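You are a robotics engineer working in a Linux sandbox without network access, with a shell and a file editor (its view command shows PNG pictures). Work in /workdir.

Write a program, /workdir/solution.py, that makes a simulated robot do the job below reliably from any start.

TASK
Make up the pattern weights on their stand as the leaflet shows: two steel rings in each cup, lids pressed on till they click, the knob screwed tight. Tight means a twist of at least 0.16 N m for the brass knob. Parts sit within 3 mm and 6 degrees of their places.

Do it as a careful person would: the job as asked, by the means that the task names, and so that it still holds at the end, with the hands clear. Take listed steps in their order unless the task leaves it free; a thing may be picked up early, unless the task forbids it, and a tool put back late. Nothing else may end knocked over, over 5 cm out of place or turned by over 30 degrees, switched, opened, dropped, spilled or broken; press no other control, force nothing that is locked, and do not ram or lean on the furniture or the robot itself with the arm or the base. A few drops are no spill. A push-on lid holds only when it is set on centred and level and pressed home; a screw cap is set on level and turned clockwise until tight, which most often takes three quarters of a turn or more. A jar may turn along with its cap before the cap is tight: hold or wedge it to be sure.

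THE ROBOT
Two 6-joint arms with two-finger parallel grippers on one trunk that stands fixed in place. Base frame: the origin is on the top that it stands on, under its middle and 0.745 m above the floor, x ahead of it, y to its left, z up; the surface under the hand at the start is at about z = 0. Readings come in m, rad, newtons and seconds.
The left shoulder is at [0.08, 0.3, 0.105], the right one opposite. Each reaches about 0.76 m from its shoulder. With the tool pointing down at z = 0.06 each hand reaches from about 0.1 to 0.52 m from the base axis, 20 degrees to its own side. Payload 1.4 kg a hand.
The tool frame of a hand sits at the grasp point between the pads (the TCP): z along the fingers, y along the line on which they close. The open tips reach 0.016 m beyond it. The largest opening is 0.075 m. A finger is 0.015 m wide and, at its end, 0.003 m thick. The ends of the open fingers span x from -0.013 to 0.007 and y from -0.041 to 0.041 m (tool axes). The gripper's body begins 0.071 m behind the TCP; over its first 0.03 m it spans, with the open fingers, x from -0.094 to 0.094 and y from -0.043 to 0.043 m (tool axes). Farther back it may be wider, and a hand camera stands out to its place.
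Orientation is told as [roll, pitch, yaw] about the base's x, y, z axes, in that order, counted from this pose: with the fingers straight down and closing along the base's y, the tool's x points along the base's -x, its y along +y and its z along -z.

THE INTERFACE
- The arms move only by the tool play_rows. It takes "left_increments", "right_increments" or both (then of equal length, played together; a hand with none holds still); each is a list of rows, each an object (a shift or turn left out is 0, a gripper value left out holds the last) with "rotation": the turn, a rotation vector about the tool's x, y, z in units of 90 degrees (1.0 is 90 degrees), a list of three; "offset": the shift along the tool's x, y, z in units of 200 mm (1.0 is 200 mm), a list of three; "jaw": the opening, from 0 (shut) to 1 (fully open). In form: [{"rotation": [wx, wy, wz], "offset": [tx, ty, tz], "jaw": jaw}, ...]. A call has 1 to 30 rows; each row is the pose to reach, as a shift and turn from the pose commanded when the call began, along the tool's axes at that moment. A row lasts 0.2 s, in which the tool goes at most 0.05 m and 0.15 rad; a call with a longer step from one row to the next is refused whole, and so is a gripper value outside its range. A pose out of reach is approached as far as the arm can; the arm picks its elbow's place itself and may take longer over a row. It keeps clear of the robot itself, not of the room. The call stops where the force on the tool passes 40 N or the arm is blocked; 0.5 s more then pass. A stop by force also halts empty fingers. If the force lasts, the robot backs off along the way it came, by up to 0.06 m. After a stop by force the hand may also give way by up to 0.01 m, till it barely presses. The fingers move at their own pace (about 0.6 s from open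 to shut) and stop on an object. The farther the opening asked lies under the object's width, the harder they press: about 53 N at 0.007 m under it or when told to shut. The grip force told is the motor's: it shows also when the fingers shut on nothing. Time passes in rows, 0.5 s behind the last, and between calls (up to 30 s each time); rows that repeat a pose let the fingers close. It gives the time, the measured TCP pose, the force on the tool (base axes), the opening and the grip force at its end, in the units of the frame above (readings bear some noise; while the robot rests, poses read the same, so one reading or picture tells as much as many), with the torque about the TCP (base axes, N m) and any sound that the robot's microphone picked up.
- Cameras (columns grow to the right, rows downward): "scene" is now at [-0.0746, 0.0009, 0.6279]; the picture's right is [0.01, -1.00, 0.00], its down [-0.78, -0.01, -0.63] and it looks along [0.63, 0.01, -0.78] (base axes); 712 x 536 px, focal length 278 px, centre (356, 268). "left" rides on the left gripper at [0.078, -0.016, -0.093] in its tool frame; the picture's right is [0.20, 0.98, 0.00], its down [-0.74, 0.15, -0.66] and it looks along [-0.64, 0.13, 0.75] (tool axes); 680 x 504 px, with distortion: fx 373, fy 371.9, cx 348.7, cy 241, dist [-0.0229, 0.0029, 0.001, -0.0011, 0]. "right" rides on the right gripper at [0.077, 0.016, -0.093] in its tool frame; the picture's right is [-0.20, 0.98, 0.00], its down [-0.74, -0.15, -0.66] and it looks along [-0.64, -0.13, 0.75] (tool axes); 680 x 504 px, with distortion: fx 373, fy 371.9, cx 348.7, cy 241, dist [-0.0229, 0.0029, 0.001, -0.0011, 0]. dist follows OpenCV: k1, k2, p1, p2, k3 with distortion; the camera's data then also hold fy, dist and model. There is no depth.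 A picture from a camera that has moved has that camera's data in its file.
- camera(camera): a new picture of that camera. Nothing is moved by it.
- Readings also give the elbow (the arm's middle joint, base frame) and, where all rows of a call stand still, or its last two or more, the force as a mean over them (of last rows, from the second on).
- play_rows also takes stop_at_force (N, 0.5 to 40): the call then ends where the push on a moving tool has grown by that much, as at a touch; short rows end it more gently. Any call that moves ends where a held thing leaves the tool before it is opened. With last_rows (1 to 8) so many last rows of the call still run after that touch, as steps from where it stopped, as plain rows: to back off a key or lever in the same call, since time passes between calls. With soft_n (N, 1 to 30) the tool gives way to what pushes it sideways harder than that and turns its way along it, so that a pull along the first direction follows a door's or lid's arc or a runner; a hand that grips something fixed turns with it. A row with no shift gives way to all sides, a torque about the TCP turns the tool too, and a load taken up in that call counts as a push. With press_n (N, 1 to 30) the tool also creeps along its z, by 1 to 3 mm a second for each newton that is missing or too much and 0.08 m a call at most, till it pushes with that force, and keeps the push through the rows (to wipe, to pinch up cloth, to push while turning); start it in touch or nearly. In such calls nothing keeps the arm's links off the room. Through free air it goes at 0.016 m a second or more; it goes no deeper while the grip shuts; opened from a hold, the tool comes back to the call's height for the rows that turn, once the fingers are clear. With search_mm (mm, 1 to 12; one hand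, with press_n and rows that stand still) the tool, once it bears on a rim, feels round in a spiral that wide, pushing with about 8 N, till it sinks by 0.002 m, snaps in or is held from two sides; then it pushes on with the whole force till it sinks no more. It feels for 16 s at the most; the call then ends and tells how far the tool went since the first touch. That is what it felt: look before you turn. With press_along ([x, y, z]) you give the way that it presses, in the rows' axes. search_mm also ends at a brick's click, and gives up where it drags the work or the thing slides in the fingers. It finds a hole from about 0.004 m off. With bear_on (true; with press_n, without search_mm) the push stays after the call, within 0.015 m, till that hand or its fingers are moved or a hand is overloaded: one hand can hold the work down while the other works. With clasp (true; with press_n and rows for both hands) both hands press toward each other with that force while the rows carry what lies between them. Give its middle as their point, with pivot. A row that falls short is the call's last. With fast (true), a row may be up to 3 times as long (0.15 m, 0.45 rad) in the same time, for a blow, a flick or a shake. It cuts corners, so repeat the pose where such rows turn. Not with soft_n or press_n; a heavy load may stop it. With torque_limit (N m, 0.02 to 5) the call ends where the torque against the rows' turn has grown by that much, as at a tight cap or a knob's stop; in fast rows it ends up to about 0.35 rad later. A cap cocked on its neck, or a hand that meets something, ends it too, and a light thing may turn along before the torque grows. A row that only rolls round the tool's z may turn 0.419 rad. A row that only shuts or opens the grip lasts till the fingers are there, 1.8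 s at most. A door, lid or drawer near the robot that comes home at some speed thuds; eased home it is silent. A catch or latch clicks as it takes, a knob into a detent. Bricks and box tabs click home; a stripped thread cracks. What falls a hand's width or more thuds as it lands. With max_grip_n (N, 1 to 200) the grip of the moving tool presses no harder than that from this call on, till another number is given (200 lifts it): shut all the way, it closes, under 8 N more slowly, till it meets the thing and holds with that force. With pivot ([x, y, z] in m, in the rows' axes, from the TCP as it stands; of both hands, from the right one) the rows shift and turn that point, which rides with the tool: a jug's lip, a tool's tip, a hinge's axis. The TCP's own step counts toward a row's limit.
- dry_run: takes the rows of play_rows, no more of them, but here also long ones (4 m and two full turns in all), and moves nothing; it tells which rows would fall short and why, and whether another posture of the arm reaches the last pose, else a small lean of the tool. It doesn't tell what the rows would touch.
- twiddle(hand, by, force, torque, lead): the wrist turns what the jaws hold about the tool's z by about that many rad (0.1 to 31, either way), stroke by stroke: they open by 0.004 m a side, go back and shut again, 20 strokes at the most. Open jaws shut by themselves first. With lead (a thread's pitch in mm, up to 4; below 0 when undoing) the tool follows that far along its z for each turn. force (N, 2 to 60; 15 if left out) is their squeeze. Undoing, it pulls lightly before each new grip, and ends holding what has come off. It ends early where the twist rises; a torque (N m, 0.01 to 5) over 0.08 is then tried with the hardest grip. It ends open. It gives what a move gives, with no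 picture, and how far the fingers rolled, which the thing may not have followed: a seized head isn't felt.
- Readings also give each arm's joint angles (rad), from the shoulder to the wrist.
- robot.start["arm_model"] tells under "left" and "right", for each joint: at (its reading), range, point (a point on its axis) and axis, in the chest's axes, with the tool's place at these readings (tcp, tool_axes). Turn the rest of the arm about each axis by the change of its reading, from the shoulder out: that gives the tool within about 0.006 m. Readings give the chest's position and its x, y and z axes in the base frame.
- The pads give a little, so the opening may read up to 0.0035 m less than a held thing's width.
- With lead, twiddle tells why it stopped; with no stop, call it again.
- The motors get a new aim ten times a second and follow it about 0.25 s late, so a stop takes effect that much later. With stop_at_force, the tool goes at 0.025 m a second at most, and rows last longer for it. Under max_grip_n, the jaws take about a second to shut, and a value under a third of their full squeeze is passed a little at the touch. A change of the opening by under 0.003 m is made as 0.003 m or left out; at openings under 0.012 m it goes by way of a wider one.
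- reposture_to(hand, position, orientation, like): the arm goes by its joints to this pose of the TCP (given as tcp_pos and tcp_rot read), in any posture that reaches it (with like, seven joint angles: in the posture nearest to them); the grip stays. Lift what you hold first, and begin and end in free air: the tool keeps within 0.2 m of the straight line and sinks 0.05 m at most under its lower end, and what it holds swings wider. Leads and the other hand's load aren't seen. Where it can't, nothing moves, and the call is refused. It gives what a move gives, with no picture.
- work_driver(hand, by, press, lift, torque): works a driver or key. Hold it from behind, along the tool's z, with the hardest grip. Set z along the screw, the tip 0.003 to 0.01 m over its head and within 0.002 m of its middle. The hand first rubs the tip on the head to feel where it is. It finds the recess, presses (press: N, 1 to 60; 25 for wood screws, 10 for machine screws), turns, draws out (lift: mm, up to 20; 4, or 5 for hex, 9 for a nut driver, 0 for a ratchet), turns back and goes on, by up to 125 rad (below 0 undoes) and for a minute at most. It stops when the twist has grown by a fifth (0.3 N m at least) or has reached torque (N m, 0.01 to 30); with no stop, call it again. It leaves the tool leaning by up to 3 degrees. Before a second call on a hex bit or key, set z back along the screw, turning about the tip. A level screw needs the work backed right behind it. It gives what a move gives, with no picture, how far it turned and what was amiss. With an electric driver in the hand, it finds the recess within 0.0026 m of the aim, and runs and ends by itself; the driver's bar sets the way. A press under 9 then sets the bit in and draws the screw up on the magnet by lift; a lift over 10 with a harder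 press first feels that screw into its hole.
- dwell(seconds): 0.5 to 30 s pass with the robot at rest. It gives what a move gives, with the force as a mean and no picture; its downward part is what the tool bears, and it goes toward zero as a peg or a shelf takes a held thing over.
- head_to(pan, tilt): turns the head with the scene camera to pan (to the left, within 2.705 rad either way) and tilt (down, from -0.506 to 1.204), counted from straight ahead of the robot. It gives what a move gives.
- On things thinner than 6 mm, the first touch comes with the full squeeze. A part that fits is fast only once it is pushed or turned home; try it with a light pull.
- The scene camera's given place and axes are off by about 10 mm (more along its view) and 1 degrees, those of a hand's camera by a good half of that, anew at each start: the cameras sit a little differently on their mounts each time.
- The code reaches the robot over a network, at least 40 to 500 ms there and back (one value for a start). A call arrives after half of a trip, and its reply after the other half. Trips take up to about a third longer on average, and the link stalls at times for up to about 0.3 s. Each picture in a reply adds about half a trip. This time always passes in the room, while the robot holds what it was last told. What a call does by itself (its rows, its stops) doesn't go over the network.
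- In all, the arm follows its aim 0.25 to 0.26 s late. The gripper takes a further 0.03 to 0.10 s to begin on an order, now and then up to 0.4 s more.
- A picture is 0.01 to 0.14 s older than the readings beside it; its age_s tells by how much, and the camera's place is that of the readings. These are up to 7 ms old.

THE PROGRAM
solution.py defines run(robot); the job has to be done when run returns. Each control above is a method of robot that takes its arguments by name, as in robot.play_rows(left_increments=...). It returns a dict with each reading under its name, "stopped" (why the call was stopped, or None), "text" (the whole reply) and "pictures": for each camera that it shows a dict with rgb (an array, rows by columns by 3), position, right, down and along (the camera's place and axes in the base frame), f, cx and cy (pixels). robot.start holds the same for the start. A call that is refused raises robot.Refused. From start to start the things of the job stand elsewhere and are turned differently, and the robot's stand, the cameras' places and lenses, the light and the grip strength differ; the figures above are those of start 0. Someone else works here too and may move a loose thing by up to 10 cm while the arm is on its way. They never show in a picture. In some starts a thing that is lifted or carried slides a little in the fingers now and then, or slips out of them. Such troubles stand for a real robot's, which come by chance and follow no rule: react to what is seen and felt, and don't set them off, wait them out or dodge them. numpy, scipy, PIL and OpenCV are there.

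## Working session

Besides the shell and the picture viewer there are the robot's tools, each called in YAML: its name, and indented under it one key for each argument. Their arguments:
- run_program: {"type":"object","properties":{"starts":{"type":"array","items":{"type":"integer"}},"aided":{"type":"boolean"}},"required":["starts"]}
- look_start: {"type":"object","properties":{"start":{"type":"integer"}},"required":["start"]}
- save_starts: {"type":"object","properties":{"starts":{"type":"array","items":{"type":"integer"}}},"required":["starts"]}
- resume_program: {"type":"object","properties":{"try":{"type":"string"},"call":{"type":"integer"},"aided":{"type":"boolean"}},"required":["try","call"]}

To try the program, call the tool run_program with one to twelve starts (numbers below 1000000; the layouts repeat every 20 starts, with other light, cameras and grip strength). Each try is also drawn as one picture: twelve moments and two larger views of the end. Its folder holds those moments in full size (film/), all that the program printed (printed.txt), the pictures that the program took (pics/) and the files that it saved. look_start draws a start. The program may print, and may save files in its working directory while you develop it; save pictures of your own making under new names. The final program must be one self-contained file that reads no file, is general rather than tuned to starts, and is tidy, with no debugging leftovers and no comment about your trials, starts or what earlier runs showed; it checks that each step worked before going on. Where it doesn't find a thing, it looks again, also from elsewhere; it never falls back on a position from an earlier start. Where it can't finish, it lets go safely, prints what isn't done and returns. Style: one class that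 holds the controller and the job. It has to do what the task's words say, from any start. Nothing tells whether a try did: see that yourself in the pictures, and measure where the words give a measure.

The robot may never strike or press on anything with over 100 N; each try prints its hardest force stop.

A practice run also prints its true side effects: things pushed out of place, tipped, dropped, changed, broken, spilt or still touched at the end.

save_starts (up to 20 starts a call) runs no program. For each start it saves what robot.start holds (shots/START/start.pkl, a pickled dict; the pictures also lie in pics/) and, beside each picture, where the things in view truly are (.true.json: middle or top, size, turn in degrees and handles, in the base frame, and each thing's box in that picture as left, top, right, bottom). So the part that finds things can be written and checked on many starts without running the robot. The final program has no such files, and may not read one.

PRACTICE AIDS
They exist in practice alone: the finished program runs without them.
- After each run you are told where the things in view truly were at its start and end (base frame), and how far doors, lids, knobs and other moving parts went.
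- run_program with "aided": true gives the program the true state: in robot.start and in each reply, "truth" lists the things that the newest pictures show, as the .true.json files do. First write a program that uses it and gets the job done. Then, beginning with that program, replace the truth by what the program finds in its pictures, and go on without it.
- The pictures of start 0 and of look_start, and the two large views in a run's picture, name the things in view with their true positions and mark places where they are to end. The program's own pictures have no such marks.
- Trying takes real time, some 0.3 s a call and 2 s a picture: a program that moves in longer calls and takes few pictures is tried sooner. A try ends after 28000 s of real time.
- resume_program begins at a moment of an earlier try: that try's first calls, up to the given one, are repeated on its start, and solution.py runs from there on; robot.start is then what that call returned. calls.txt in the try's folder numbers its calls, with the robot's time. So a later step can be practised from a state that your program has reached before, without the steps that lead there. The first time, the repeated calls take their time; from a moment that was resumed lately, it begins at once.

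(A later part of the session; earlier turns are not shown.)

```bash
cd /workdir; cat src/b.py
```

```text
# ---------------------------------------------------------------- the controller and the job

class PatternWeights:
    """Controls both arms and makes up the weights."""

    def __init__(self, robot):
        self.robot = robot
        self.reply = robot.start
        self.arms = {side: self.make_arm(side) for side in ('left', 'right')}
        self.greens = {}
        self.things = []
        self.sightings = []
        self.stand = None
        self.stack_top = BASE_TOP
        self.trays = []
        self.failed_grips = []
        self.done = []
        self.cup_turn = LEAD
        self.open_lids = 0
        self.stud = None
        self.knob_turned = 0.0

    def make_arm(self, side):
        model, mirror = self.reply['arm_model'][side], 1 if side == 'right' else -1
        chest = axes_pose(self.reply['chest position'], self.reply['chest axes'])
        axes = np.array(model['axis'])[JOINTS] @ chest[:3, :3].T
        arm = SimpleNamespace(
            side=side, mirror=mirror, errors=USUAL_ERRORS.copy(), mount_prior=None,
            held=None, jaw=FULL_OPENING,
            zero=np.array(model['at'])[JOINTS], limits=np.array(model['range'])[JOINTS],
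            points=apply(chest, np.array(model['point'])[JOINTS]),
            axes=axes / np.linalg.norm(axes, axis=1, keepdims=True),
            tool=chest @ axes_pose(model['tcp'], model['tool_axes']),
            mount=axes_pose([0.0773, 0.016 * mirror, -0.0933],
                            [(-0.2027 * mirror, 0.9792, 0), (-0.7385, -0.1529 * mirror, -0.6567),
                             (-0.6431, -0.133 * mirror, 0.7541)]))
        arm.told_mount = np.linalg.inv(self.read_pose(arm)) @ make_view(self.reply['pictures'][side]).camera
        self.rest_aim(arm)
        return arm

    # ------------------------------------------------------------ readings and motion

    def listen(self, reply):
        """Counts the lids that are heard to click home or to spring open."""
        heard = ' '.join(line for line in reply['text'].splitlines() if line.startswith('heard'))
        self.open_lids = max(self.open_lids + heard.count('pop') - heard.count('snap') - heard.count('click'), 0)
        return reply

    def read_pose(self, arm):
        roll, pitch, yaw = self.reply[f'{arm.side}_tcp_rot']
        return hand_pose(self.reply[f'{arm.side}_tcp_pos'], -pitch, yaw, roll)

    def joints(self, arm, read_pose=None):
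        """The joint readings, made finer by the tool pose that was read with them."""
        target = self.read_pose(arm) if read_pose is None else read_pose
        joints = np.array(self.reply[f'{arm.side}_joint angles'])[JOINTS]
        return joints + joint_step(arm, joints, target)[0]

    def tool(self, arm):
        return tool_pose(arm, self.joints(arm) - arm.errors[PLAY] * arm.trailing)

    def other(self, arm):
        return self.arms['left' if arm.side == 'right' else 'right']

    def opening(self, arm):
        return self.reply[f'{arm.side}_opening']

    def rest_aim(self, arm):
        """After a stop the robot counts its next rows from where the arm has got to."""
        arm.aim = self.joints(arm)
        arm.command = chain(arm, arm.aim)[0]
        arm.trailing = np.zeros(6)

    def play(self, arm, path, lead=True, **options):
        """Sends one row for each set of joint angles; tells whether all of them were played."""
        for first in range(0, len(path), 30):
            rows, start = [], arm.command
            for joints in path[first:first + 30]:
                arm.trailing = np.clip(arm.trailing + (joints - arm.aim) / 0.006, -1, 1) * lead
                arm.aim = joints
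                arm.command = chain(arm, joints + (TRAIL + arm.errors[PLAY]) * arm.trailing)[0]
                step = np.linalg.inv(start) @ arm.command
                rows.append({'offset': (step[:3, 3] / 0.2).tolist(), 'jaw': arm.jaw / FULL_OPENING,
                             'rotation': (turn_between(np.eye(4), step) / (np.pi / 2)).tolist()})
            self.reply = self.listen(self.robot.play_rows(**{f'{arm.side}_increments': rows}, **options))
            if self.reply['stopped'] or 'as far as the arm can' in self.reply['text']:
                self.rest_aim(arm)
                return False
        return True

    @staticmethod
    def swing_path(arm, start, end, pace=0.03):
        """Joint angles, one set a row, that ease from start to end."""
        tools = [chain(arm, joints)[0] for joints in np.linspace(start, end, 9)]
        need = max(max(np.linalg.norm(b[:3, 3] - a[:3, 3]), 0.3 * np.linalg.norm(turn_between(a, b)))
                   for a, b in zip(tools, tools[1:]))
        count = int(np.ceil(8 * need / pace)) + 1
        strides = np.r_[0.5, np.ones(count - 1), 0.5]
        return [start + (end - start) * share for share in np.cumsum(strides) / strides.sum()] + [end]

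    def line(self, arm, target, pace=0.015, **options):
        """Moves the tool straight to the target; tells whether it got there unstopped."""
        start = tool_pose(arm, arm.aim)
        step = np.r_[target[:3, 3] - start[:3, 3], turn_between(start, target)]
        count = int(max(np.linalg.norm(step[:3]), 0.15 * np.linalg.norm(step[3:])) / pace) + 1
        path = [arm.aim]
        for share in np.arange(1, count + 1) / count:
            path.append(solve_joints(arm, twist(step * share, start[:3, 3]) @ start, path[-1], 0.0))
            if path[-1] is None:
                return False
        return self.play(arm, path[1:] + path[-1:], **options)

    def shift(self, arm, offset, **options):
        return self.line(arm, pose(offset) @ tool_pose(arm, arm.aim), **options)

    def settle(self, arm, target, within=0.0012):
        """Brings the tool to a nearby target, with a dying shake that frees the joints of friction."""
        for _ in range(3):
            goal = solve_joints(arm, target, arm.aim, 0.0)
            if goal is None:
                return False
            sway = tip_slopes(arm, goal) * [[1], [1], [2]]
            stroke = min(TRAIL * list(product((1, -1), repeat=6)), key=lambda way: np.linalg.norm(sway @ way))
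            shake = [goal + stroke * size * (-1) ** (row // 2) for row, size in enumerate(np.linspace(2.0, 0.5, 18))]
            if not self.play(arm, self.swing_path(arm, arm.aim, goal)[:-2] + shake + [goal], lead=False):
                return False
            arm.command = chain(arm, (goal + self.joints(arm)) / 2)[0]
            if np.linalg.norm(self.tool(arm)[:3, 3] - target[:3, 3]) < within:
                break
        return True

    def set_jaw(self, arm, opening, **options):
        arm.jaw = float(np.clip(opening, 0, FULL_OPENING))
        self.play(arm, [arm.aim] * 3, **options)

    def obstacles(self, skip=None):
        """Upright cylinders (x, y, radius, top) around what stands on the table."""
        found = [(0, 0, 9, 0.013)]
        found += [(*thing.place[:2, 3], thing.kind.radius, thing.place[2, 3] + thing.kind.height)
                  for thing in self.things if thing is not skip]
        if self.stand:
            centre = self.stand.place[:2, 3]
            found += [(*centre, 0.008, ROD_TOP), (*centre, 0.033, self.stack_top)]
            found += [(*apply(self.stand.place, [x, y, 0])[:2], 0.047, BASE_TOP)
                      for x in (-0.063, 0, 0.063) for y in (-0.032, 0.032)]
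        return np.array(found)

    @staticmethod
    def clearance(tool, balls, obstacles):
        centres = apply(tool, balls[:, :3])[:, None]
        beside = np.maximum(flat_distance(centres[..., :2], obstacles[:, :2]) - obstacles[:, 2], 0)
        above = np.maximum(centres[..., 2] - obstacles[:, 3], 0)
        return (np.hypot(beside, above) - balls[:, 3:]).min()

    def hand_gap(self, arm, tool):
        """The room between this hand, at a pose, and the other hand with all that is under it."""
        centres = apply(tool_pose(self.other(arm), self.other(arm).aim), HAND_BALLS[:, :3])
        return min(self.clearance(tool, HAND_BALLS, np.array([[x, y, 0, z]])) - radius
                   for (x, y, z), radius in zip(centres, HAND_BALLS[:, 3]))

    @staticmethod
    def clears_arm(arm, joints):
        """The camera, on its stalk, has to stay off the arm's own base."""
        return flat_distance((chain(arm, joints)[0] @ arm.mount)[:3, 3], arm.points[0]) > 0.13

    def reachable(self, arm, target):
        joints = solve_joints(arm, target)
        return joints if joints is not None and self.clears_arm(arm, joints) else None

    def swing(self, arm, goal):
        """Swings the arm to these joint angles, by way of a raised posture where needed."""
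        obstacles = self.obstacles()
        start = arm.aim
        up, down = np.r_[start[0], RAISED], np.r_[goal[0], RAISED]
        paths, scores = [], []
        for stops in ([goal], [up, goal], [down, goal], [up, down, goal]):
            path = sum((self.swing_path(arm, a, b) for a, b in zip([start] + stops, stops)), [])
            tools = [tool_pose(arm, joints) for joints in [start] + path]
            gaps = np.array([(self.clearance(tool, HAND_BALLS, obstacles), self.hand_gap(arm, tool)) for tool in tools])
            wanted = np.minimum(0.025, gaps[[0, -1]].min(0) - 0.002)
            paths.append(path)
            scores.append(np.minimum(gaps.min(0) - wanted, 0).sum()
                          - 0.01 * (not all(self.clears_arm(arm, joints) for joints in path)))
            if scores[-1] == 0:
                break
        return self.play(arm, paths[int(np.argmax(scores))]) and self.catch_up(arm)

    def catch_up(self, arm, within=0.003):
        """Where a free hand has come to rest well off its aim, it goes on from there to the aim."""
        here, goal = self.joints(arm), arm.aim
        if np.linalg.norm(tip_slopes(arm, goal) @ (here - goal)) < within:
            return True
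        arm.aim, arm.command = here, chain(arm, here + (TRAIL + arm.errors[PLAY]) * arm.trailing)[0]
        return self.play(arm, self.swing_path(arm, here, goal))

    def travel(self, arm, target):
        goal = solve_joints(arm, target, margin=0.02)
        return goal is not None and self.swing(arm, goal)

    def park(self, arm):
        goal = np.r_[-0.9, RAISED]
        if np.abs(goal - arm.aim).max() > 0.05:
            self.swing(arm, goal)

    def vantage(self, arm, point, pitch, swivel=0.0, distance=0.24, lift=0.0, wary=False):
        """Joint angles, as near to the wish as can be, from which the camera sees a point.

        The point shows beyond the fingertips, or with lift so many radians nearer to them.
        A wary hand stays above the rod or well away from it, as the stand may have been moved.
        """
        obstacles = self.obstacles()
        changes = sorted(product(np.arange(-0.75, 0.5, 0.15), np.arange(-1.6, 1.7, 0.2), (-0.05, 0, 0.05)),
                         key=lambda change: np.abs(change) @ [2, 1, 6])
        for room, (lean, turn, farther) in product((0.04, 0.026), changes):
            heading, slant = bearing(arm, point) + swivel + turn, pitch + lean + 0.4 + lift
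            eye = point + (distance + farther) * (np.cos(slant) * UP - np.sin(slant) * toward(heading))
            target = hand_pose((0, 0, 0), pitch + lean, heading)
            target[:3, 3] = eye - apply(target, arm.mount[:3, 3])
            if wary and target[2, 3] < ROD_TOP + 0.025 and flat_distance(target[:3, 3], point) < 0.155:
                continue
            if (flat_distance(eye, arm.points[0]) > 0.12 and self.hand_gap(arm, target) > room
                    and self.clearance(target, HAND_BALLS, obstacles) > 0.03):
                joints = self.reachable(arm, target)
                if joints is not None:
                    return joints
        return None

    # ------------------------------------------------------------ seeing

    def scene_view(self):
        view = make_view(self.listen(self.robot.camera(camera='scene'))['pictures']['scene'])
        self.greens.setdefault('scene', table_green(view))
        return view

    def hand_view(self, arm):
        view = make_view(self.listen(self.robot.camera(camera=arm.side))['pictures'][arm.side])
        view.joints = self.joints(arm, view.camera @ np.linalg.inv(arm.told_mount))
        view.trailing = arm.trailing
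        view.tool = tool_pose(arm, view.joints - arm.errors[PLAY] * arm.trailing)
        if arm.mount_prior is None:
            self.find_mount(arm, view)
        view.camera = camera_pose(arm, view.joints, view.trailing)[0]
        view = without(view, cover(view, self.finger_solids(arm, view.tool), 4))
        view.hidden[415:] = True
        if arm.side not in self.greens:
            self.greens[arm.side] = table_green(view)
        return view

    def finger_solids(self, arm, tool, sides=(1, -1)):
        half = [0, self.opening(arm) / 2, 0]
        return [apply(tool, (solid + half) * [1, side, 1]) for solid in FINGER_SOLIDS for side in sides]

    def find_mount(self, arm, view):
        """Finds how the camera sits on the hand from where it sees the fingers."""
        view.camera = arm.mount
        fingers, eye = finger_shape(self.opening(arm), arm.mirror), arm.mount[:3, 3]
        right, down, along = arm.mount[:3, :3].T
        starts = search(view, fingers, [pose(along * depth) for depth in np.linspace(-0.012, 0.012, 7)],
                        shift_grid((right, 0.016, 0.0007), (down, 0.016, 0.0007)))
        fit = best_fit(view, fingers, np.eye(4), starts[:3], ERROR_SPREAD[SEAT], (8, 5, 3, 2, 2), eye)
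        correction = np.linalg.inv(fit.place)
        arm.errors[SEAT] = np.r_[apply(correction, eye) - eye, turn_between(np.eye(4), correction)]
        arm.mount_prior = arm.errors[SEAT].copy(), fit.certainty
        return fit

    @staticmethod
    def fit_part(view, kind, point, doubt=1.0, reach=0.012):
        """Fits a part that stands near the point; doubt widens the spread of height and tilt."""
        ray = point - view.camera[:3, 3]
        step = 2.2 * np.linalg.norm(ray) / view.focal[0]
        shifts = shift_grid(((1, 0, 0), reach, step), ((0, 1, 0), reach, step))
        yaws = np.arange(8) * SIXTH / 8 if kind.hexagonal else [0.0]
        starts = search(view, kind.shape, [upright([*point[:2], TRAY_FLOOR], yaw) for yaw in yaws], shifts)
        if starts:
            deeper = [pose(ray / ray[2] * 0.001 * doubt * k) @ starts[0] for k in (-3, -1.5, 0, 1.5, 3)]
            starts = search(view, kind.shape, deeper, shifts[np.abs(shifts).max(1) < 0.004])[:3]
        spread = [0.01, 0.01, 0.002 * doubt, 0.008 * doubt, 0.008 * doubt, 0.1]
        return best_fit(view, kind.shape, None, starts, spread)

    @staticmethod
    def fit_near(view, model, places, reach, leeway):
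        """Fits a shape that is at one of the places, but for its height, which is known within reach."""
        starts = search(view, model, places, shift_grid((UP, reach, 0.0005), (view.camera[:3, 0], 0.003, 0.0005)))
        return best_fit(view, model, None, starts[:3], [leeway, leeway, 0.003, 0.02, 0.02, 0.1])

    def parts_in(self, view, green, doubt=1.0):
        """The parts that a view shows clearly, each with its name and fit."""
        fits = [(name, self.fit_part(view, kind, point, doubt))
                for hue, point, _ in colour_spots(view, green) for name, kind in KINDS.items()
                if kind.hue == hue and np.linalg.norm(point - view.camera[:3, 3]) < 0.4]
        taken, found = [], []
        for name, fit in sorted(fits, key=lambda entry: -support(entry[1])):
            kind = KINDS[name]
            if (fit.quality < 0.7 or not shows_rims(view, kind.shape, fit.place)
                    or any(flat_distance(fit.place[:3, 3], point) < 0.03 for point in taken)):
                continue
            taken.append(fit.place[:3, 3])
            if seen_share(view, kind.shape, fit.place) > 0.5 and green_around(view, green, kind, fit.place) > 0.3:
                found.append((name, fit))
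        return found

    def note_part(self, name, place):
        """Enters a part in the map, or gives the entry that it already has."""
        for thing in self.things:
            if thing.name == name and flat_distance(thing.place[:3, 3], place[:3, 3]) < 0.03:
                return thing
        thing = SimpleNamespace(name=name, kind=KINDS[name], place=upright([*place[:2, 3], TRAY_FLOOR], yaw_of(place)))
        self.things.append(thing)
        return thing

    def fit_stand(self, view, reach, doubt=1.0, place=None):
        """Fits the stand within reach of a place, by default where it was last known to be."""
        model, place = stand_shape(self.stack_top), self.stand.place if place is None else place
        if self.stack_top > BASE_TOP:
            stack = apply(place, lathe([(31, BASE_TOP / MM), (31, self.stack_top / MM)]))
            view = without(view, cover(view, [stack]) & ~cover(view, [apply(place, rod) for rod in model.solids[1:]], 6))
        step = max(0.001, reach / 24)
        places = [pose(rise * doubt * UP) @ place @ upright((0, 0, 0), yaw)
                  for rise in (-0.002, 0, 0.002) for yaw in np.array([-1, 0, 1]) * reach]
        starts = search(view, model, places, shift_grid(((1, 0, 0), reach, step), ((0, 1, 0), reach, step)))
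        spread = [reach, reach, 0.002 * doubt, 0.006 * doubt, 0.006 * doubt, 2 * reach]
        return best_fit(view, model, place, starts[:3], spread, (6, 4, 3, 2, 2))

    def spot_stand(self):
        """Finds the stand roughly, with the scene camera and the arms out of its way."""
        for arm in self.arms.values():
            self.park(arm)
        view = self.scene_view()
        score, place = stand_spot(view, self.greens['scene'])
        if score < 0.4:
            raise RuntimeError('the stand is not to be seen')
        self.stand = SimpleNamespace(kind=None, place=place)
        return view

    def view_stand(self, arm, pitch, swivel, doubt):
        """A view of the whole stand and its fit; a stand that was moved is sought anew."""
        for _ in range(3):
            goal = self.vantage(arm, self.stand.place[:3, 3] + 0.04 * UP, pitch, swivel, 0.33, 0.2, wary=True)
            if goal is not None and self.swing(arm, goal):
                view = self.hand_view(arm)
                fit = self.fit_stand(view, 0.05, doubt)
                if fit.quality > 0.68:
                    return view, fit
            self.spot_stand()
            swivel += 0.15
        raise RuntimeError('the stand could not be measured')

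    # ------------------------------------------------------------ calibration

    def sight(self, arm, view, fits):
        """Takes a view, with the things that were fitted in it, into the calibration."""
        self.sightings.append(SimpleNamespace(arm=arm, view=view, pairs=self.paired(fits), jitter=np.zeros(6)))
        view.slopes = None
        self.adjust()

    def paired(self, fits):
        """The matches of the good fits, each turned into the frame that its thing has in the map."""
        pairs = []
        for thing, fit in fits:
            if fit.quality > 0.68 and fit.count > 25:
                turned = yaw_of(fit.place) - yaw_of(thing.place)
                if thing.kind is None or thing.kind.hexagonal:
                    turned -= wrap(turned, SIXTH)
                fit.matches[0].points = apply(upright((0, 0, 0), turned), fit.matches[0].points)
                pairs.append((thing, fit.matches[0]))
        return pairs

    def review_sightings(self):
        """Fits everything anew in each view, now that the cameras' places are nearly known."""
        spread = [0.003, 0.003, 0.002, 0.005, 0.005, 0.02]
        for sighting in self.sightings:
            view = sighting.view
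            models = [(thing, stand_shape(BASE_TOP)) for thing, _ in sighting.pairs if thing.kind is None]
            models += [(thing, thing.kind.shape) for thing in self.things]
            sighting.pairs = self.paired([
                (thing, refine([view], model, thing.place, spread, (3, 2, 2))) for thing, model in models
                if seen_share(view, model, thing.place) > 0.5
                and np.linalg.norm(thing.place[:3, 3] - view.camera[:3, 3]) < 0.42])
        self.adjust()
        confirmed = [thing for sighting in self.sightings for thing, _ in sighting.pairs]
        self.things = [thing for thing in self.things if any(thing is other for other in confirmed)]

    def adjust(self):
        """Fits the arms' errors and the things' places to all sightings, and drops false ones."""
        while True:
            for _ in range(4):
                misfits = self.adjust_once()
            worst = max(misfits, key=lambda misfit: misfit[0], default=(0.0,))
            if worst[0] < 2.0:
                return
            worst[1].pairs = [pair for pair in worst[1].pairs if pair is not worst[2]]

    def adjust_once(self):
        arms = list(self.arms.values())
        things = list({id(thing): thing for s in self.sightings for thing, _ in s.pairs}.values())
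        sizes = [len(USUAL_ERRORS)] * len(arms) + [3] * len(things) + [6] * len(self.sightings)
        owners = arms + things + self.sightings
        columns = {id(owner): slice(end - size, end) for owner, size, end in zip(owners, sizes, np.cumsum(sizes))}
        normal, pull, misfits = np.eye(sum(sizes)), np.zeros(sum(sizes)), []
        for arm in arms:
            certainty, expected = np.diag(ERROR_SPREAD ** -2), USUAL_ERRORS.copy()
            at_rest = np.c_[(twist_basis(-arm.tool[:3, 3]) @ chain(arm, arm.zero)[1])[:3], np.eye(3, 15)]
            certainty += at_rest.T @ at_rest / 0.008 ** 2
            if arm.mount_prior:
                expected[SEAT], certainty[SEAT, SEAT] = arm.mount_prior
            normal[columns[id(arm)], columns[id(arm)]] = certainty
            pull[columns[id(arm)]] = certainty @ (expected - arm.errors)
        for sighting in self.sightings:
            own = columns[id(sighting)]
            normal[own, own], pull[own] = np.diag(VIEW_SPREAD ** -2), -sighting.jitter / VIEW_SPREAD ** 2
            camera, by_errors = camera_pose(sighting.arm, sighting.view.joints, sighting.view.trailing)
            sighting.view.camera = twist(sighting.jitter, camera[:3, 3]) @ camera
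            for pair in sighting.pairs:
                thing, match = pair
                errors, slopes = edge_errors(match, thing.place)
                basis = np.zeros((6, len(pull)))
                basis[:, columns[id(sighting.arm)]] = -by_errors
                basis[:, own] = -twist_basis(camera[:3, 3])
                basis[:, columns[id(thing)]] = twist_basis(thing.place[:3, 3])[:, [0, 1, 5]]
                if thing.kind and not thing.kind.hexagonal:
                    basis[:, columns[id(thing)].stop - 1] = 0
                weighted = slopes.T * match.weights / 4
                normal += basis.T @ (weighted @ slopes) @ basis
                pull += basis.T @ (weighted @ errors)
                misfits.append((np.sqrt(np.average(errors ** 2, weights=match.weights)), sighting, pair))
        step = np.linalg.solve(normal, pull)
        for arm in arms:
            arm.errors += step[columns[id(arm)]]
        for sighting in self.sightings:
            sighting.jitter += step[columns[id(sighting)]]
        for thing in things:
            x, y, yaw = step[columns[id(thing)]]
            thing.place = upright(thing.place[:3, 3] + [x, y, 0], yaw_of(thing.place) + yaw)
        return misfits

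    def calibrate(self):
        """Learns the errors of each arm from views of its tray and of the stand, and maps the parts."""
        for arm in self.arms.values():
            self.play(arm, self.swing_path(arm, arm.aim, np.r_[arm.aim[0], RAISED]))
        spots = colour_spots(self.spot_stand(), self.greens['scene'])
        spots = np.array([point for _, point, score in spots if score > 0.55])
        for arm in self.arms.values():
            middle = np.median(spots[(self.stand.place[1, 3] - spots[:, 1]) * arm.mirror > 0.08], 0)
            self.trays.append(middle)
            for pitch, swivel, distance, doubt in ((0.0, 0.0, 0.26, 5), (0.3, 0.4, 0.24, 5),
                                                   (0.3, -0.4, 0.24, 3), (0.65, 0.0, 0.22, 2)):
                goal = self.vantage(arm, middle + [0, swivel / 8, 0], pitch, swivel, distance, 0.2 - pitch / 6)
                if goal is not None and self.swing(arm, goal):
                    view = self.hand_view(arm)
                    self.sight(arm, view, [(self.note_part(name, fit.place), fit)
                                           for name, fit in self.parts_in(view, self.greens[arm.side], doubt)])
            for index, (pitch, swivel) in enumerate(((0.35, 0.0), (0.5, 0.6), (0.5, -0.6))):
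                view, fit = self.view_stand(arm, pitch, swivel, 2)
                if flat_distance(fit.place[:3, 3], self.stand.place[:3, 3]) > (0.01 if index else 0.025):
                    self.stand = SimpleNamespace(kind=None, place=upright([*fit.place[:2, 3], 0], yaw_of(fit.place)))
                self.sight(arm, view, [(self.stand, fit)])
            self.park(arm)
        self.review_sightings()
```

```bash
cd /workdir; sed -n 1,345p src/c.py
```

```text
    # ------------------------------------------------------------ finding things again

    def look_around(self, arm, point):
        """Maps the parts near a point from two sides, which also tells how high they lie."""
        seen = []
        for swivel in (0.5, -0.5):
            goal = self.vantage(arm, point, 0.3, swivel, 0.23, 0.08)
            if goal is not None and self.swing(arm, goal):
                view = self.hand_view(arm)
                seen += [(name, sighted(view, fit.place[:3, 3]), yaw_of(fit.place))
                         for name, fit in self.parts_in(view, self.greens[arm.side], 3)]
        for name, (centre, _), yaw in seen:
            if flat_distance(centre, self.on_rod(0)) > 0.03:
                rays = [ray for other, ray, _ in seen if other == name and flat_distance(ray[0], centre) < 0.02]
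                place = upright(blend(*rays, (TRAY_FLOOR / 2 * UP, np.outer(UP, UP) / 0.004 ** 2)), yaw)
                self.things = [thing for thing in self.things if flat_distance(thing.place[:3, 3], centre) > 0.025]
                self.note_part(name, place).place = place
        self.park(arm)

    def seek(self, name, last_seen):
        """Looks for a part that the map lacks: where its colour shows, and where it was last."""
        known = sum(thing.name == name for thing in self.things)
        for arm in self.arms.values():
            self.park(arm)
        mapped = np.array([thing.place[:3, 3] for thing in self.things] + [self.on_rod(0)])
        spots = [point for hue, point, _ in colour_spots(self.scene_view(), self.greens['scene'])
                 if hue == KINDS[name].hue and flat_distance(mapped, point).min() > 0.035]
        spots = sorted(spots, key=lambda point: flat_distance(point, last_seen))
        around = [last_seen + 0.09 * toward(angle) for angle in np.arange(4) * np.pi / 2]
        self.debug('say', 'seek', name, last_seen * 1e3, len(spots), *np.array(spots[:3]) * 1e3)
        for point in spots[:1] + [last_seen] + spots[1:5] + around + self.trays:
            self.look_around(self.arms['left' if point[1] > self.on_rod(0)[1] else 'right'], point * [1, 1, 0])
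            if sum(thing.name == name for thing in self.things) > known:
                return

    def complete_map(self):
        """Seeks the parts that the first views missed, so that no hand runs into them."""
        for name, kind in KINDS.items():
            if sum(thing.name == name for thing in self.things) < STEPS[len(self.done):].count(name):
                self.seek(name, self.trays[kind.side == 'right'])

    def seek_stand(self, arm):
        """Finds the stand anew, with the camera of an empty hand."""
        self.spot_stand()
        for swivel in (0.4, -0.4):
            fit = self.view_stand(arm, 0.45, swivel, 1)[1]
            self.stand.place = upright([*fit.place[:2, 3], 0], yaw_of(fit.place))

    # ------------------------------------------------------------ taking a part

    @staticmethod
    def tip_pose(point, pitch, heading):
        """The tool pose that has the tips of the pads at the point."""
        tool = hand_pose((0, 0, 0), pitch, heading)
        tool[:3, 3] = point - apply(tool, FINGERTIP)
        return tool

    def grip_pose(self, kind, place, pitch, heading):
        return self.tip_pose(place[:3, 3] + kind.pinch * UP, pitch, heading)

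    @staticmethod
    def lowest_tip(pitch):
        """How low the fingertips get on the rod before its top meets the gripper."""
        return ROD_TOP + 0.003 - (FINGERTIP[2] + ROOT_PLATE) / np.cos(pitch)

    def on_rod(self, height):
        return self.stand.place[:3, 3] + height * UP

    def rod_headings(self, arm, turn=None):
        """Headings of the hand at the rod, the best first; a hexagon's turn on the stand narrows them."""
        straight = bearing(arm, self.on_rod(0))
        if turn is None:
            return straight + np.array([0, 0.25, -0.25, 0.5, -0.5])
        nearest = wrap(yaw_of(self.stand.place) + turn + np.pi / 2 - straight, SIXTH)
        return straight + np.array([nearest, nearest - np.sign(nearest) * SIXTH])

    def rod_heading(self, arm, kind, pitch):
        """The best heading with which a part, held at this pitch, goes over the rod and down it."""
        for heading in self.rod_headings(arm, self.cup_turn if kind.hexagonal else None):
            tips = [self.on_rod(height + kind.pinch) for height in (ROD_TOP + 2 * HOVER, self.stack_top)]
            if all(self.reachable(arm, self.tip_pose(tip, pitch, heading)) is not None for tip in tips):
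                return heading
        return None

    def rod_pitches(self, arm, kind):
        """Pitches that suit the rod, first those that bring the part nearest to its place."""
        def drop(pitch):
            return max(self.lowest_tip(pitch) - kind.pinch - self.stack_top, 0), abs(pitch - 0.69)
        return [pitch for pitch in sorted((0.62, 0.7, 0.76, 0.85), key=drop)
                if self.rod_heading(arm, kind, pitch) is not None]

    def plan_grip(self, arm, thing, pitches):
        """The best grip that keeps fingers and camera off the other things, or None."""
        kind, straight = thing.kind, bearing(arm, thing.place[:3, 3])
        if kind.hexagonal:
            turns = wrap(yaw_of(thing.place) + np.pi / 2 - straight, SIXTH) + SIXTH * np.arange(-2, 3)
        else:
            turns = np.arange(-1.6, 1.7, 0.16)
        obstacles, plans = self.obstacles(skip=thing), []
        half = [0, kind.width / 2 + GAP, 0, 0]
        fingers = np.vstack([(FINGER_BALLS + half) * [1, side, 1, 1] for side in (1, -1)])
        for (rank, pitch), heading in product(enumerate(pitches), straight + turns):
            tool = self.grip_pose(kind, thing.place, pitch, heading)
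            gap = min(self.clearance(tool, fingers, obstacles[1:]), self.clearance(tool, BODY_BALLS, obstacles))
            failures = sum(flat_distance(point, thing.place[:3, 3]) < 0.03 and abs(wrap(heading - tried)) < 0.4
                           for point, tried in self.failed_grips)
            if gap > 0.002:
                cost = 0.3 * rank + abs(heading - straight) + 150 * max(0.007 - gap, 0) + 2 * failures
                plans.append(SimpleNamespace(cost=cost, arm=arm, thing=thing, pitch=pitch, heading=heading, tool=tool))
        for plan in sorted(plans, key=lambda plan: plan.cost):
            if all(self.reachable(arm, pose(rise * UP) @ plan.tool) is not None for rise in (0, 0.06)):
                return plan
        return None

    def plan_fetch(self, things, for_rod):
        """The best grip on one of the things: one that suits the rod, or else any."""
        kind = things[0].kind
        for arm in (self.arms[kind.side], self.other(self.arms[kind.side])):
            pitches = self.rod_pitches(arm, kind) if for_rod else (0.45, 0.25, 0.0)
            plans = [plan for plan in (self.plan_grip(arm, thing, pitches) for thing in things) if plan]
            if plans:
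                return min(plans, key=lambda plan: plan.cost + 5 * plan.thing.place[0, 3])
        return None

    def look_down_on(self, arm, thing, pitch, heading):
        """Brings the hand just over a part, as upright as can be; tells whether it got there."""
        top, obstacles = thing.place[:3, 3] + (thing.kind.height + 0.03) * UP, self.obstacles()
        for lean in (0.3, 0.45, 0.6, pitch):
            above = self.tip_pose(top, min(lean, pitch), heading)
            if (self.clearance(above, BODY_BALLS, obstacles) > 0.01
                    and all(self.reachable(arm, pose(rise * UP) @ above) is not None for rise in (0, 0.02))):
                break
        return self.travel(arm, pose(0.02 * UP) @ above) and self.line(arm, above)

    def take(self, arm, thing, pitch, heading):
        """Measures a part from two slants, grips it and lifts it; tells whether it is held."""
        kind = thing.kind
        arm.jaw = min(kind.width + 2 * GAP, FULL_OPENING)
        if not self.look_down_on(arm, thing, pitch, heading):
            return False
        view = self.hand_view(arm)
        fit = self.fit_part(view, kind, thing.place[:3, 3])
        self.debug('hover', view, thing, fit)
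        if fit.quality < 0.58:
            return False
        estimates = [(thing.place[:3, 3], MAP_CERTAINTY / 4), sighted(view, fit.place[:3, 3])]
        thing.place = upright(blend(*estimates), yaw_of(fit.place))
        if kind.hexagonal:
            heading += wrap(yaw_of(thing.place) + np.pi / 2 - heading, SIXTH)
        rise = (kind.height - kind.pinch + 0.008) * UP
        clear = pose(rise) @ self.grip_pose(kind, thing.place, pitch, heading)
        if not self.line(arm, clear) or not self.settle(arm, clear):
            return False
        view = self.hand_view(arm)
        fit = self.fit_near(view, kind.shape, [thing.place], 0.005, 0.002)
        self.debug('hover', view, thing, fit)
        if fit.quality > 0.55:
            thing.place = upright(blend(*estimates, sighted(view, fit.place[:3, 3])), yaw_of(thing.place))
        self.debug('placed', thing)
        if not self.straddle(arm, self.grip_pose(kind, thing.place, pitch, heading), rise, heading):
            return False
        self.set_jaw(arm, 0.0, max_grip_n=FIRM_GRIP)
        in_hand = np.linalg.inv(self.tool(arm)) @ upright(thing.place[:3, 3], heading + np.pi / 2)
        in_hand[1, 3] = 0.0
        arm.held = SimpleNamespace(name=thing.name, kind=kind, in_hand=in_hand, pitch=pitch, bias=np.zeros(3))
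        return self.holds(arm) and self.shift(arm, 0.06 * UP) and self.holds(arm)

    def straddle(self, arm, grip, rise, heading):
        """Lowers the open fingers each side of a part, anew where they come to rest off the grip."""
        allowance = -0.0007 * (UP + toward(heading))
        for attempt in range(3):
            target = pose(allowance) @ grip
            if attempt or flat_distance(self.tool(arm)[:3, 3], target[:3, 3]) > 0.002:
                self.settle(arm, pose(rise) @ target)
            self.line(arm, target, stop_at_force=10)
            self.debug('grip', arm, None, grip)
            ahead, _, above = (apply(self.tool(arm), FINGERTIP) - apply(grip, FINGERTIP)) @ upright(UP, heading)[:3, :3]
            if abs(ahead + 0.0007) < 0.0025 and above < 0.002:
                return True
            allowance = allowance - 0.5 * ahead * toward(heading)
            self.line(arm, pose(rise) @ target)
        return False

    def holds(self, arm):
        return abs(self.opening(arm) - arm.held.kind.width) < 0.005

    def release(self, arm):
        self.set_jaw(arm, arm.held.kind.width + 2 * GAP)
        arm.held = None

    def put_down(self, arm):
        """Sets the held part down on a free spot, from where a grip for the rod can be had."""
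        held = arm.held
        self.park(arm)
        grid, hues, seen = table_map(self.scene_view(), 0.0)
        free = share_under(disc(0.06, 61), hue_names(hues, self.greens['scene']) == 'green', seen & (grid[..., 0] > 0.15))
        spots = grid[::5, ::5][free[::5, ::5] > 0.97]
        spots = sorted(spots, key=lambda spot: abs(flat_distance(spot, arm.points[0]) - 0.33)
                       + 0.3 * flat_distance(spot, self.on_rod(0)))
        obstacles = self.obstacles()[1:]
        for spot in spots:
            place = upright(spot, bearing(arm, spot) + np.pi / 2)
            tool = place @ np.linalg.inv(held.in_hand)
            if (self.clearance(tool, HAND_BALLS, obstacles) > 0.02 and self.reachable(arm, tool) is not None
                    and self.plan_fetch([SimpleNamespace(kind=held.kind, place=place)], True)):
                self.travel(arm, pose(0.04 * UP) @ tool)
                self.line(arm, pose(-0.004 * UP) @ tool, stop_at_force=8)
                place = self.tool(arm) @ held.in_hand
                self.note_part(held.name, place).place[2, 3] = place[2, 3]
                self.release(arm)
                self.shift(arm, 0.05 * UP)
                return
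        raise RuntimeError(f'there is no free spot for the {held.name}')

    def fetch(self, name):
        """Gets a part into a hand so that it can go onto the rod, and gives that hand."""
        for _ in range(7):
            things = [thing for thing in self.things if thing.name == name]
            if not things:
                self.seek(name, self.trays[KINDS[name].side == 'right'])
                continue
            direct = self.plan_fetch(things, True)
            plan = direct or self.plan_fetch(things, False)
            if plan is None:
                break
            arm, thing = plan.arm, plan.thing
            self.debug('say', 'fetch', name, arm.side, thing.place[:3, 3] * 1e3, plan.pitch, round(np.degrees(plan.heading)))
            self.park(self.other(arm))
            taken = self.take(arm, thing, plan.pitch, plan.heading)
            self.things = [other for other in self.things if other is not thing]
            if taken and direct:
                return arm
            if taken:
                self.put_down(arm)
                continue
            self.debug('say', 'TAKE FAILED', self.opening(arm))
            self.failed_grips.append((thing.place[:3, 3], plan.heading))
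            if arm.held:
                self.release(arm)
            self.shift(arm, 0.05 * UP)
            self.seek(name, thing.place[:3, 3])
        raise RuntimeError(f'the {name} could not be found or gripped')

    # ------------------------------------------------------------ threading

    def see_held(self, arm):
        """A view by the hand's own camera, which tells how the part sits in the fingers now."""
        view, held = self.hand_view(arm), arm.held
        guess, tip = view.tool @ held.in_hand, apply(view.tool, FINGERTIP)
        across, forward, up = guess[:3, :3].T
        tipped = [twist(np.r_[0, 0, 0, across * angle], tip) @ guess for angle in np.linspace(-0.4, 0.4, 11)]
        shifts = shift_grid((up, 0.007, 0.0005), (across, 0.001, 0.0005))
        starts = [start for depth in np.linspace(-0.006, 0.006, 5)
                  for start in search(view, held.kind.shape, pose(depth * forward) @ tipped, shifts)[:2]]
        fit = best_fit(view, held.kind.shape, guess, starts, [0.001, 0.003, 0.005, 0.2, 0.01, 0.01], (3, 2, 2))
        if fit.quality > 0.6:
            place = fit.place.copy()
            place[:3, 3] = blend((guess[:3, 3], MAP_CERTAINTY / 2), sighted(view, place[:3, 3]))
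            held.in_hand = np.linalg.inv(view.tool) @ place
        return view, fit

    def see_held_from_side(self, arm):
        """A view of the held part by the other hand's camera."""
        view, tool, model = self.hand_view(self.other(arm)), self.tool(arm), arm.held.kind.shape
        near_side = np.sign(apply(np.linalg.inv(tool), view.camera[:3, 3])[1])
        view = without(view, cover(view, self.finger_solids(arm, tool, [near_side]), 3))
        guess = tool @ arm.held.in_hand
        shifts = shift_grid(*((axis, 0.006, 0.0005) for axis in view.camera[:3, :2].T))
        return view, best_fit(view, model, guess, search(view, model, [guess], shifts),
                              [0.003] * 3 + [0.01] * 3, (3, 2, 2))

    def watch(self, arm):
        """Puts the idle hand's camera where it sees the rod from the side."""
        goal = self.vantage(arm, self.on_rod(0.155), 0.6, 0.0, 0.28, 0.15, wary=True)
        arm.jaw = FULL_OPENING
        if goal is not None:
            self.swing(arm, goal)

    def measure_miss(self, arm):
        """How far the held part is from the rod's top, by two cameras that look across each other.

        It is None where neither of them sees both the part and the stand.
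        """
        misses = []
        for view, part in (self.see_held(arm), self.see_held_from_side(arm)):
            place = part.place if part.quality > 0.6 else self.tool(arm) @ arm.held.in_hand
            stand = self.fit_stand(without(view, cover(view, [apply(place, arm.held.kind.shape.solids[0])])), 0.006)
            self.debug('miss', view, part, stand)
            if part.quality > 0.6 and stand.quality > 0.6:
                point, certainty = sighted(view, part.place[:3, 3])
                misses.append((point - apply(stand.place, ROD_TOP * UP), certainty))
        expected = apply(self.tool(arm), arm.held.in_hand[:3, 3]) - self.on_rod(ROD_TOP) - arm.held.bias
        return blend((expected, MAP_CERTAINTY / 4), *misses) if misses else None

    def over_rod(self, arm, heading, height):
        """The tool pose that has the held part level on the rod's axis, so high over its top."""
        part = upright(self.on_rod(ROD_TOP + height) + arm.held.bias, heading + np.pi / 2)
        return part @ np.linalg.inv(arm.held.in_hand)

    def aim(self, arm):
        """Brings the held part just over the rod and centres it; gives the hand's heading, or None."""
        heading = self.rod_heading(arm, arm.held.kind, arm.held.pitch)
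        self.park(self.other(arm))
        if heading is None or not self.travel(arm, self.over_rod(arm, heading, 2 * HOVER)):
            return None
        self.watch(self.other(arm))
        self.settle(arm, self.over_rod(arm, heading, HOVER), 0.003)
        for _ in range(4):
            miss = self.measure_miss(arm) if self.holds(arm) else None
            if miss is None:
                return None
            part = self.tool(arm) @ arm.held.in_hand
            arm.held.bias = part[:3, 3] - miss - self.on_rod(ROD_TOP)
            self.debug('aim', arm, miss, part)
            if flat_distance(miss, 0) > 0.001 or tilt_of(part) > 0.04:
                if not self.settle(arm, self.over_rod(arm, heading, HOVER), 0.001):
                    return None
            if flat_distance(miss, 0) < 0.0035 and tilt_of(part) < 0.12:
                return heading
        return None

    def held_height(self, arm):
        """How high the held part's underside is over the rod's top."""
        return apply(self.tool(arm), arm.held.in_hand[:3, 3])[2] - arm.held.bias[2] - ROD_TOP

    def lower(self, arm, heading, height):
        """Lowers the held part along the rod; tells whether it got there freely."""
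        target = self.over_rod(arm, heading, height)
        ok = self.line(arm, target, 0.008, stop_at_force=10)
        self.debug('lower', arm, ok, target)
        return ok and self.held_height(arm) - height < 0.005

    def wiggle(self, arm, heading):
        """Stirs a part that has caught on the shoulder under the stud; tells whether it sinks."""
        height = self.held_height(arm)
        if not -0.016 < height < -0.007 or not self.holds(arm):
            return False
        target, path = self.over_rod(arm, heading, height - 0.008), [arm.aim]
        for angle, radius in zip(np.arange(24) * np.pi / 4, np.r_[np.linspace(0.001, 0.003, 22), 0, 0]):
            path.append(solve_joints(arm, pose(radius * toward(angle)) @ target, path[-1], 0.0))
        ok = all(joints is not None for joints in path) and self.play(arm, path[1:])
        self.debug('lower', arm, ('wiggle', ok), target)
        return ok and self.held_height(arm) < height - 0.004
```

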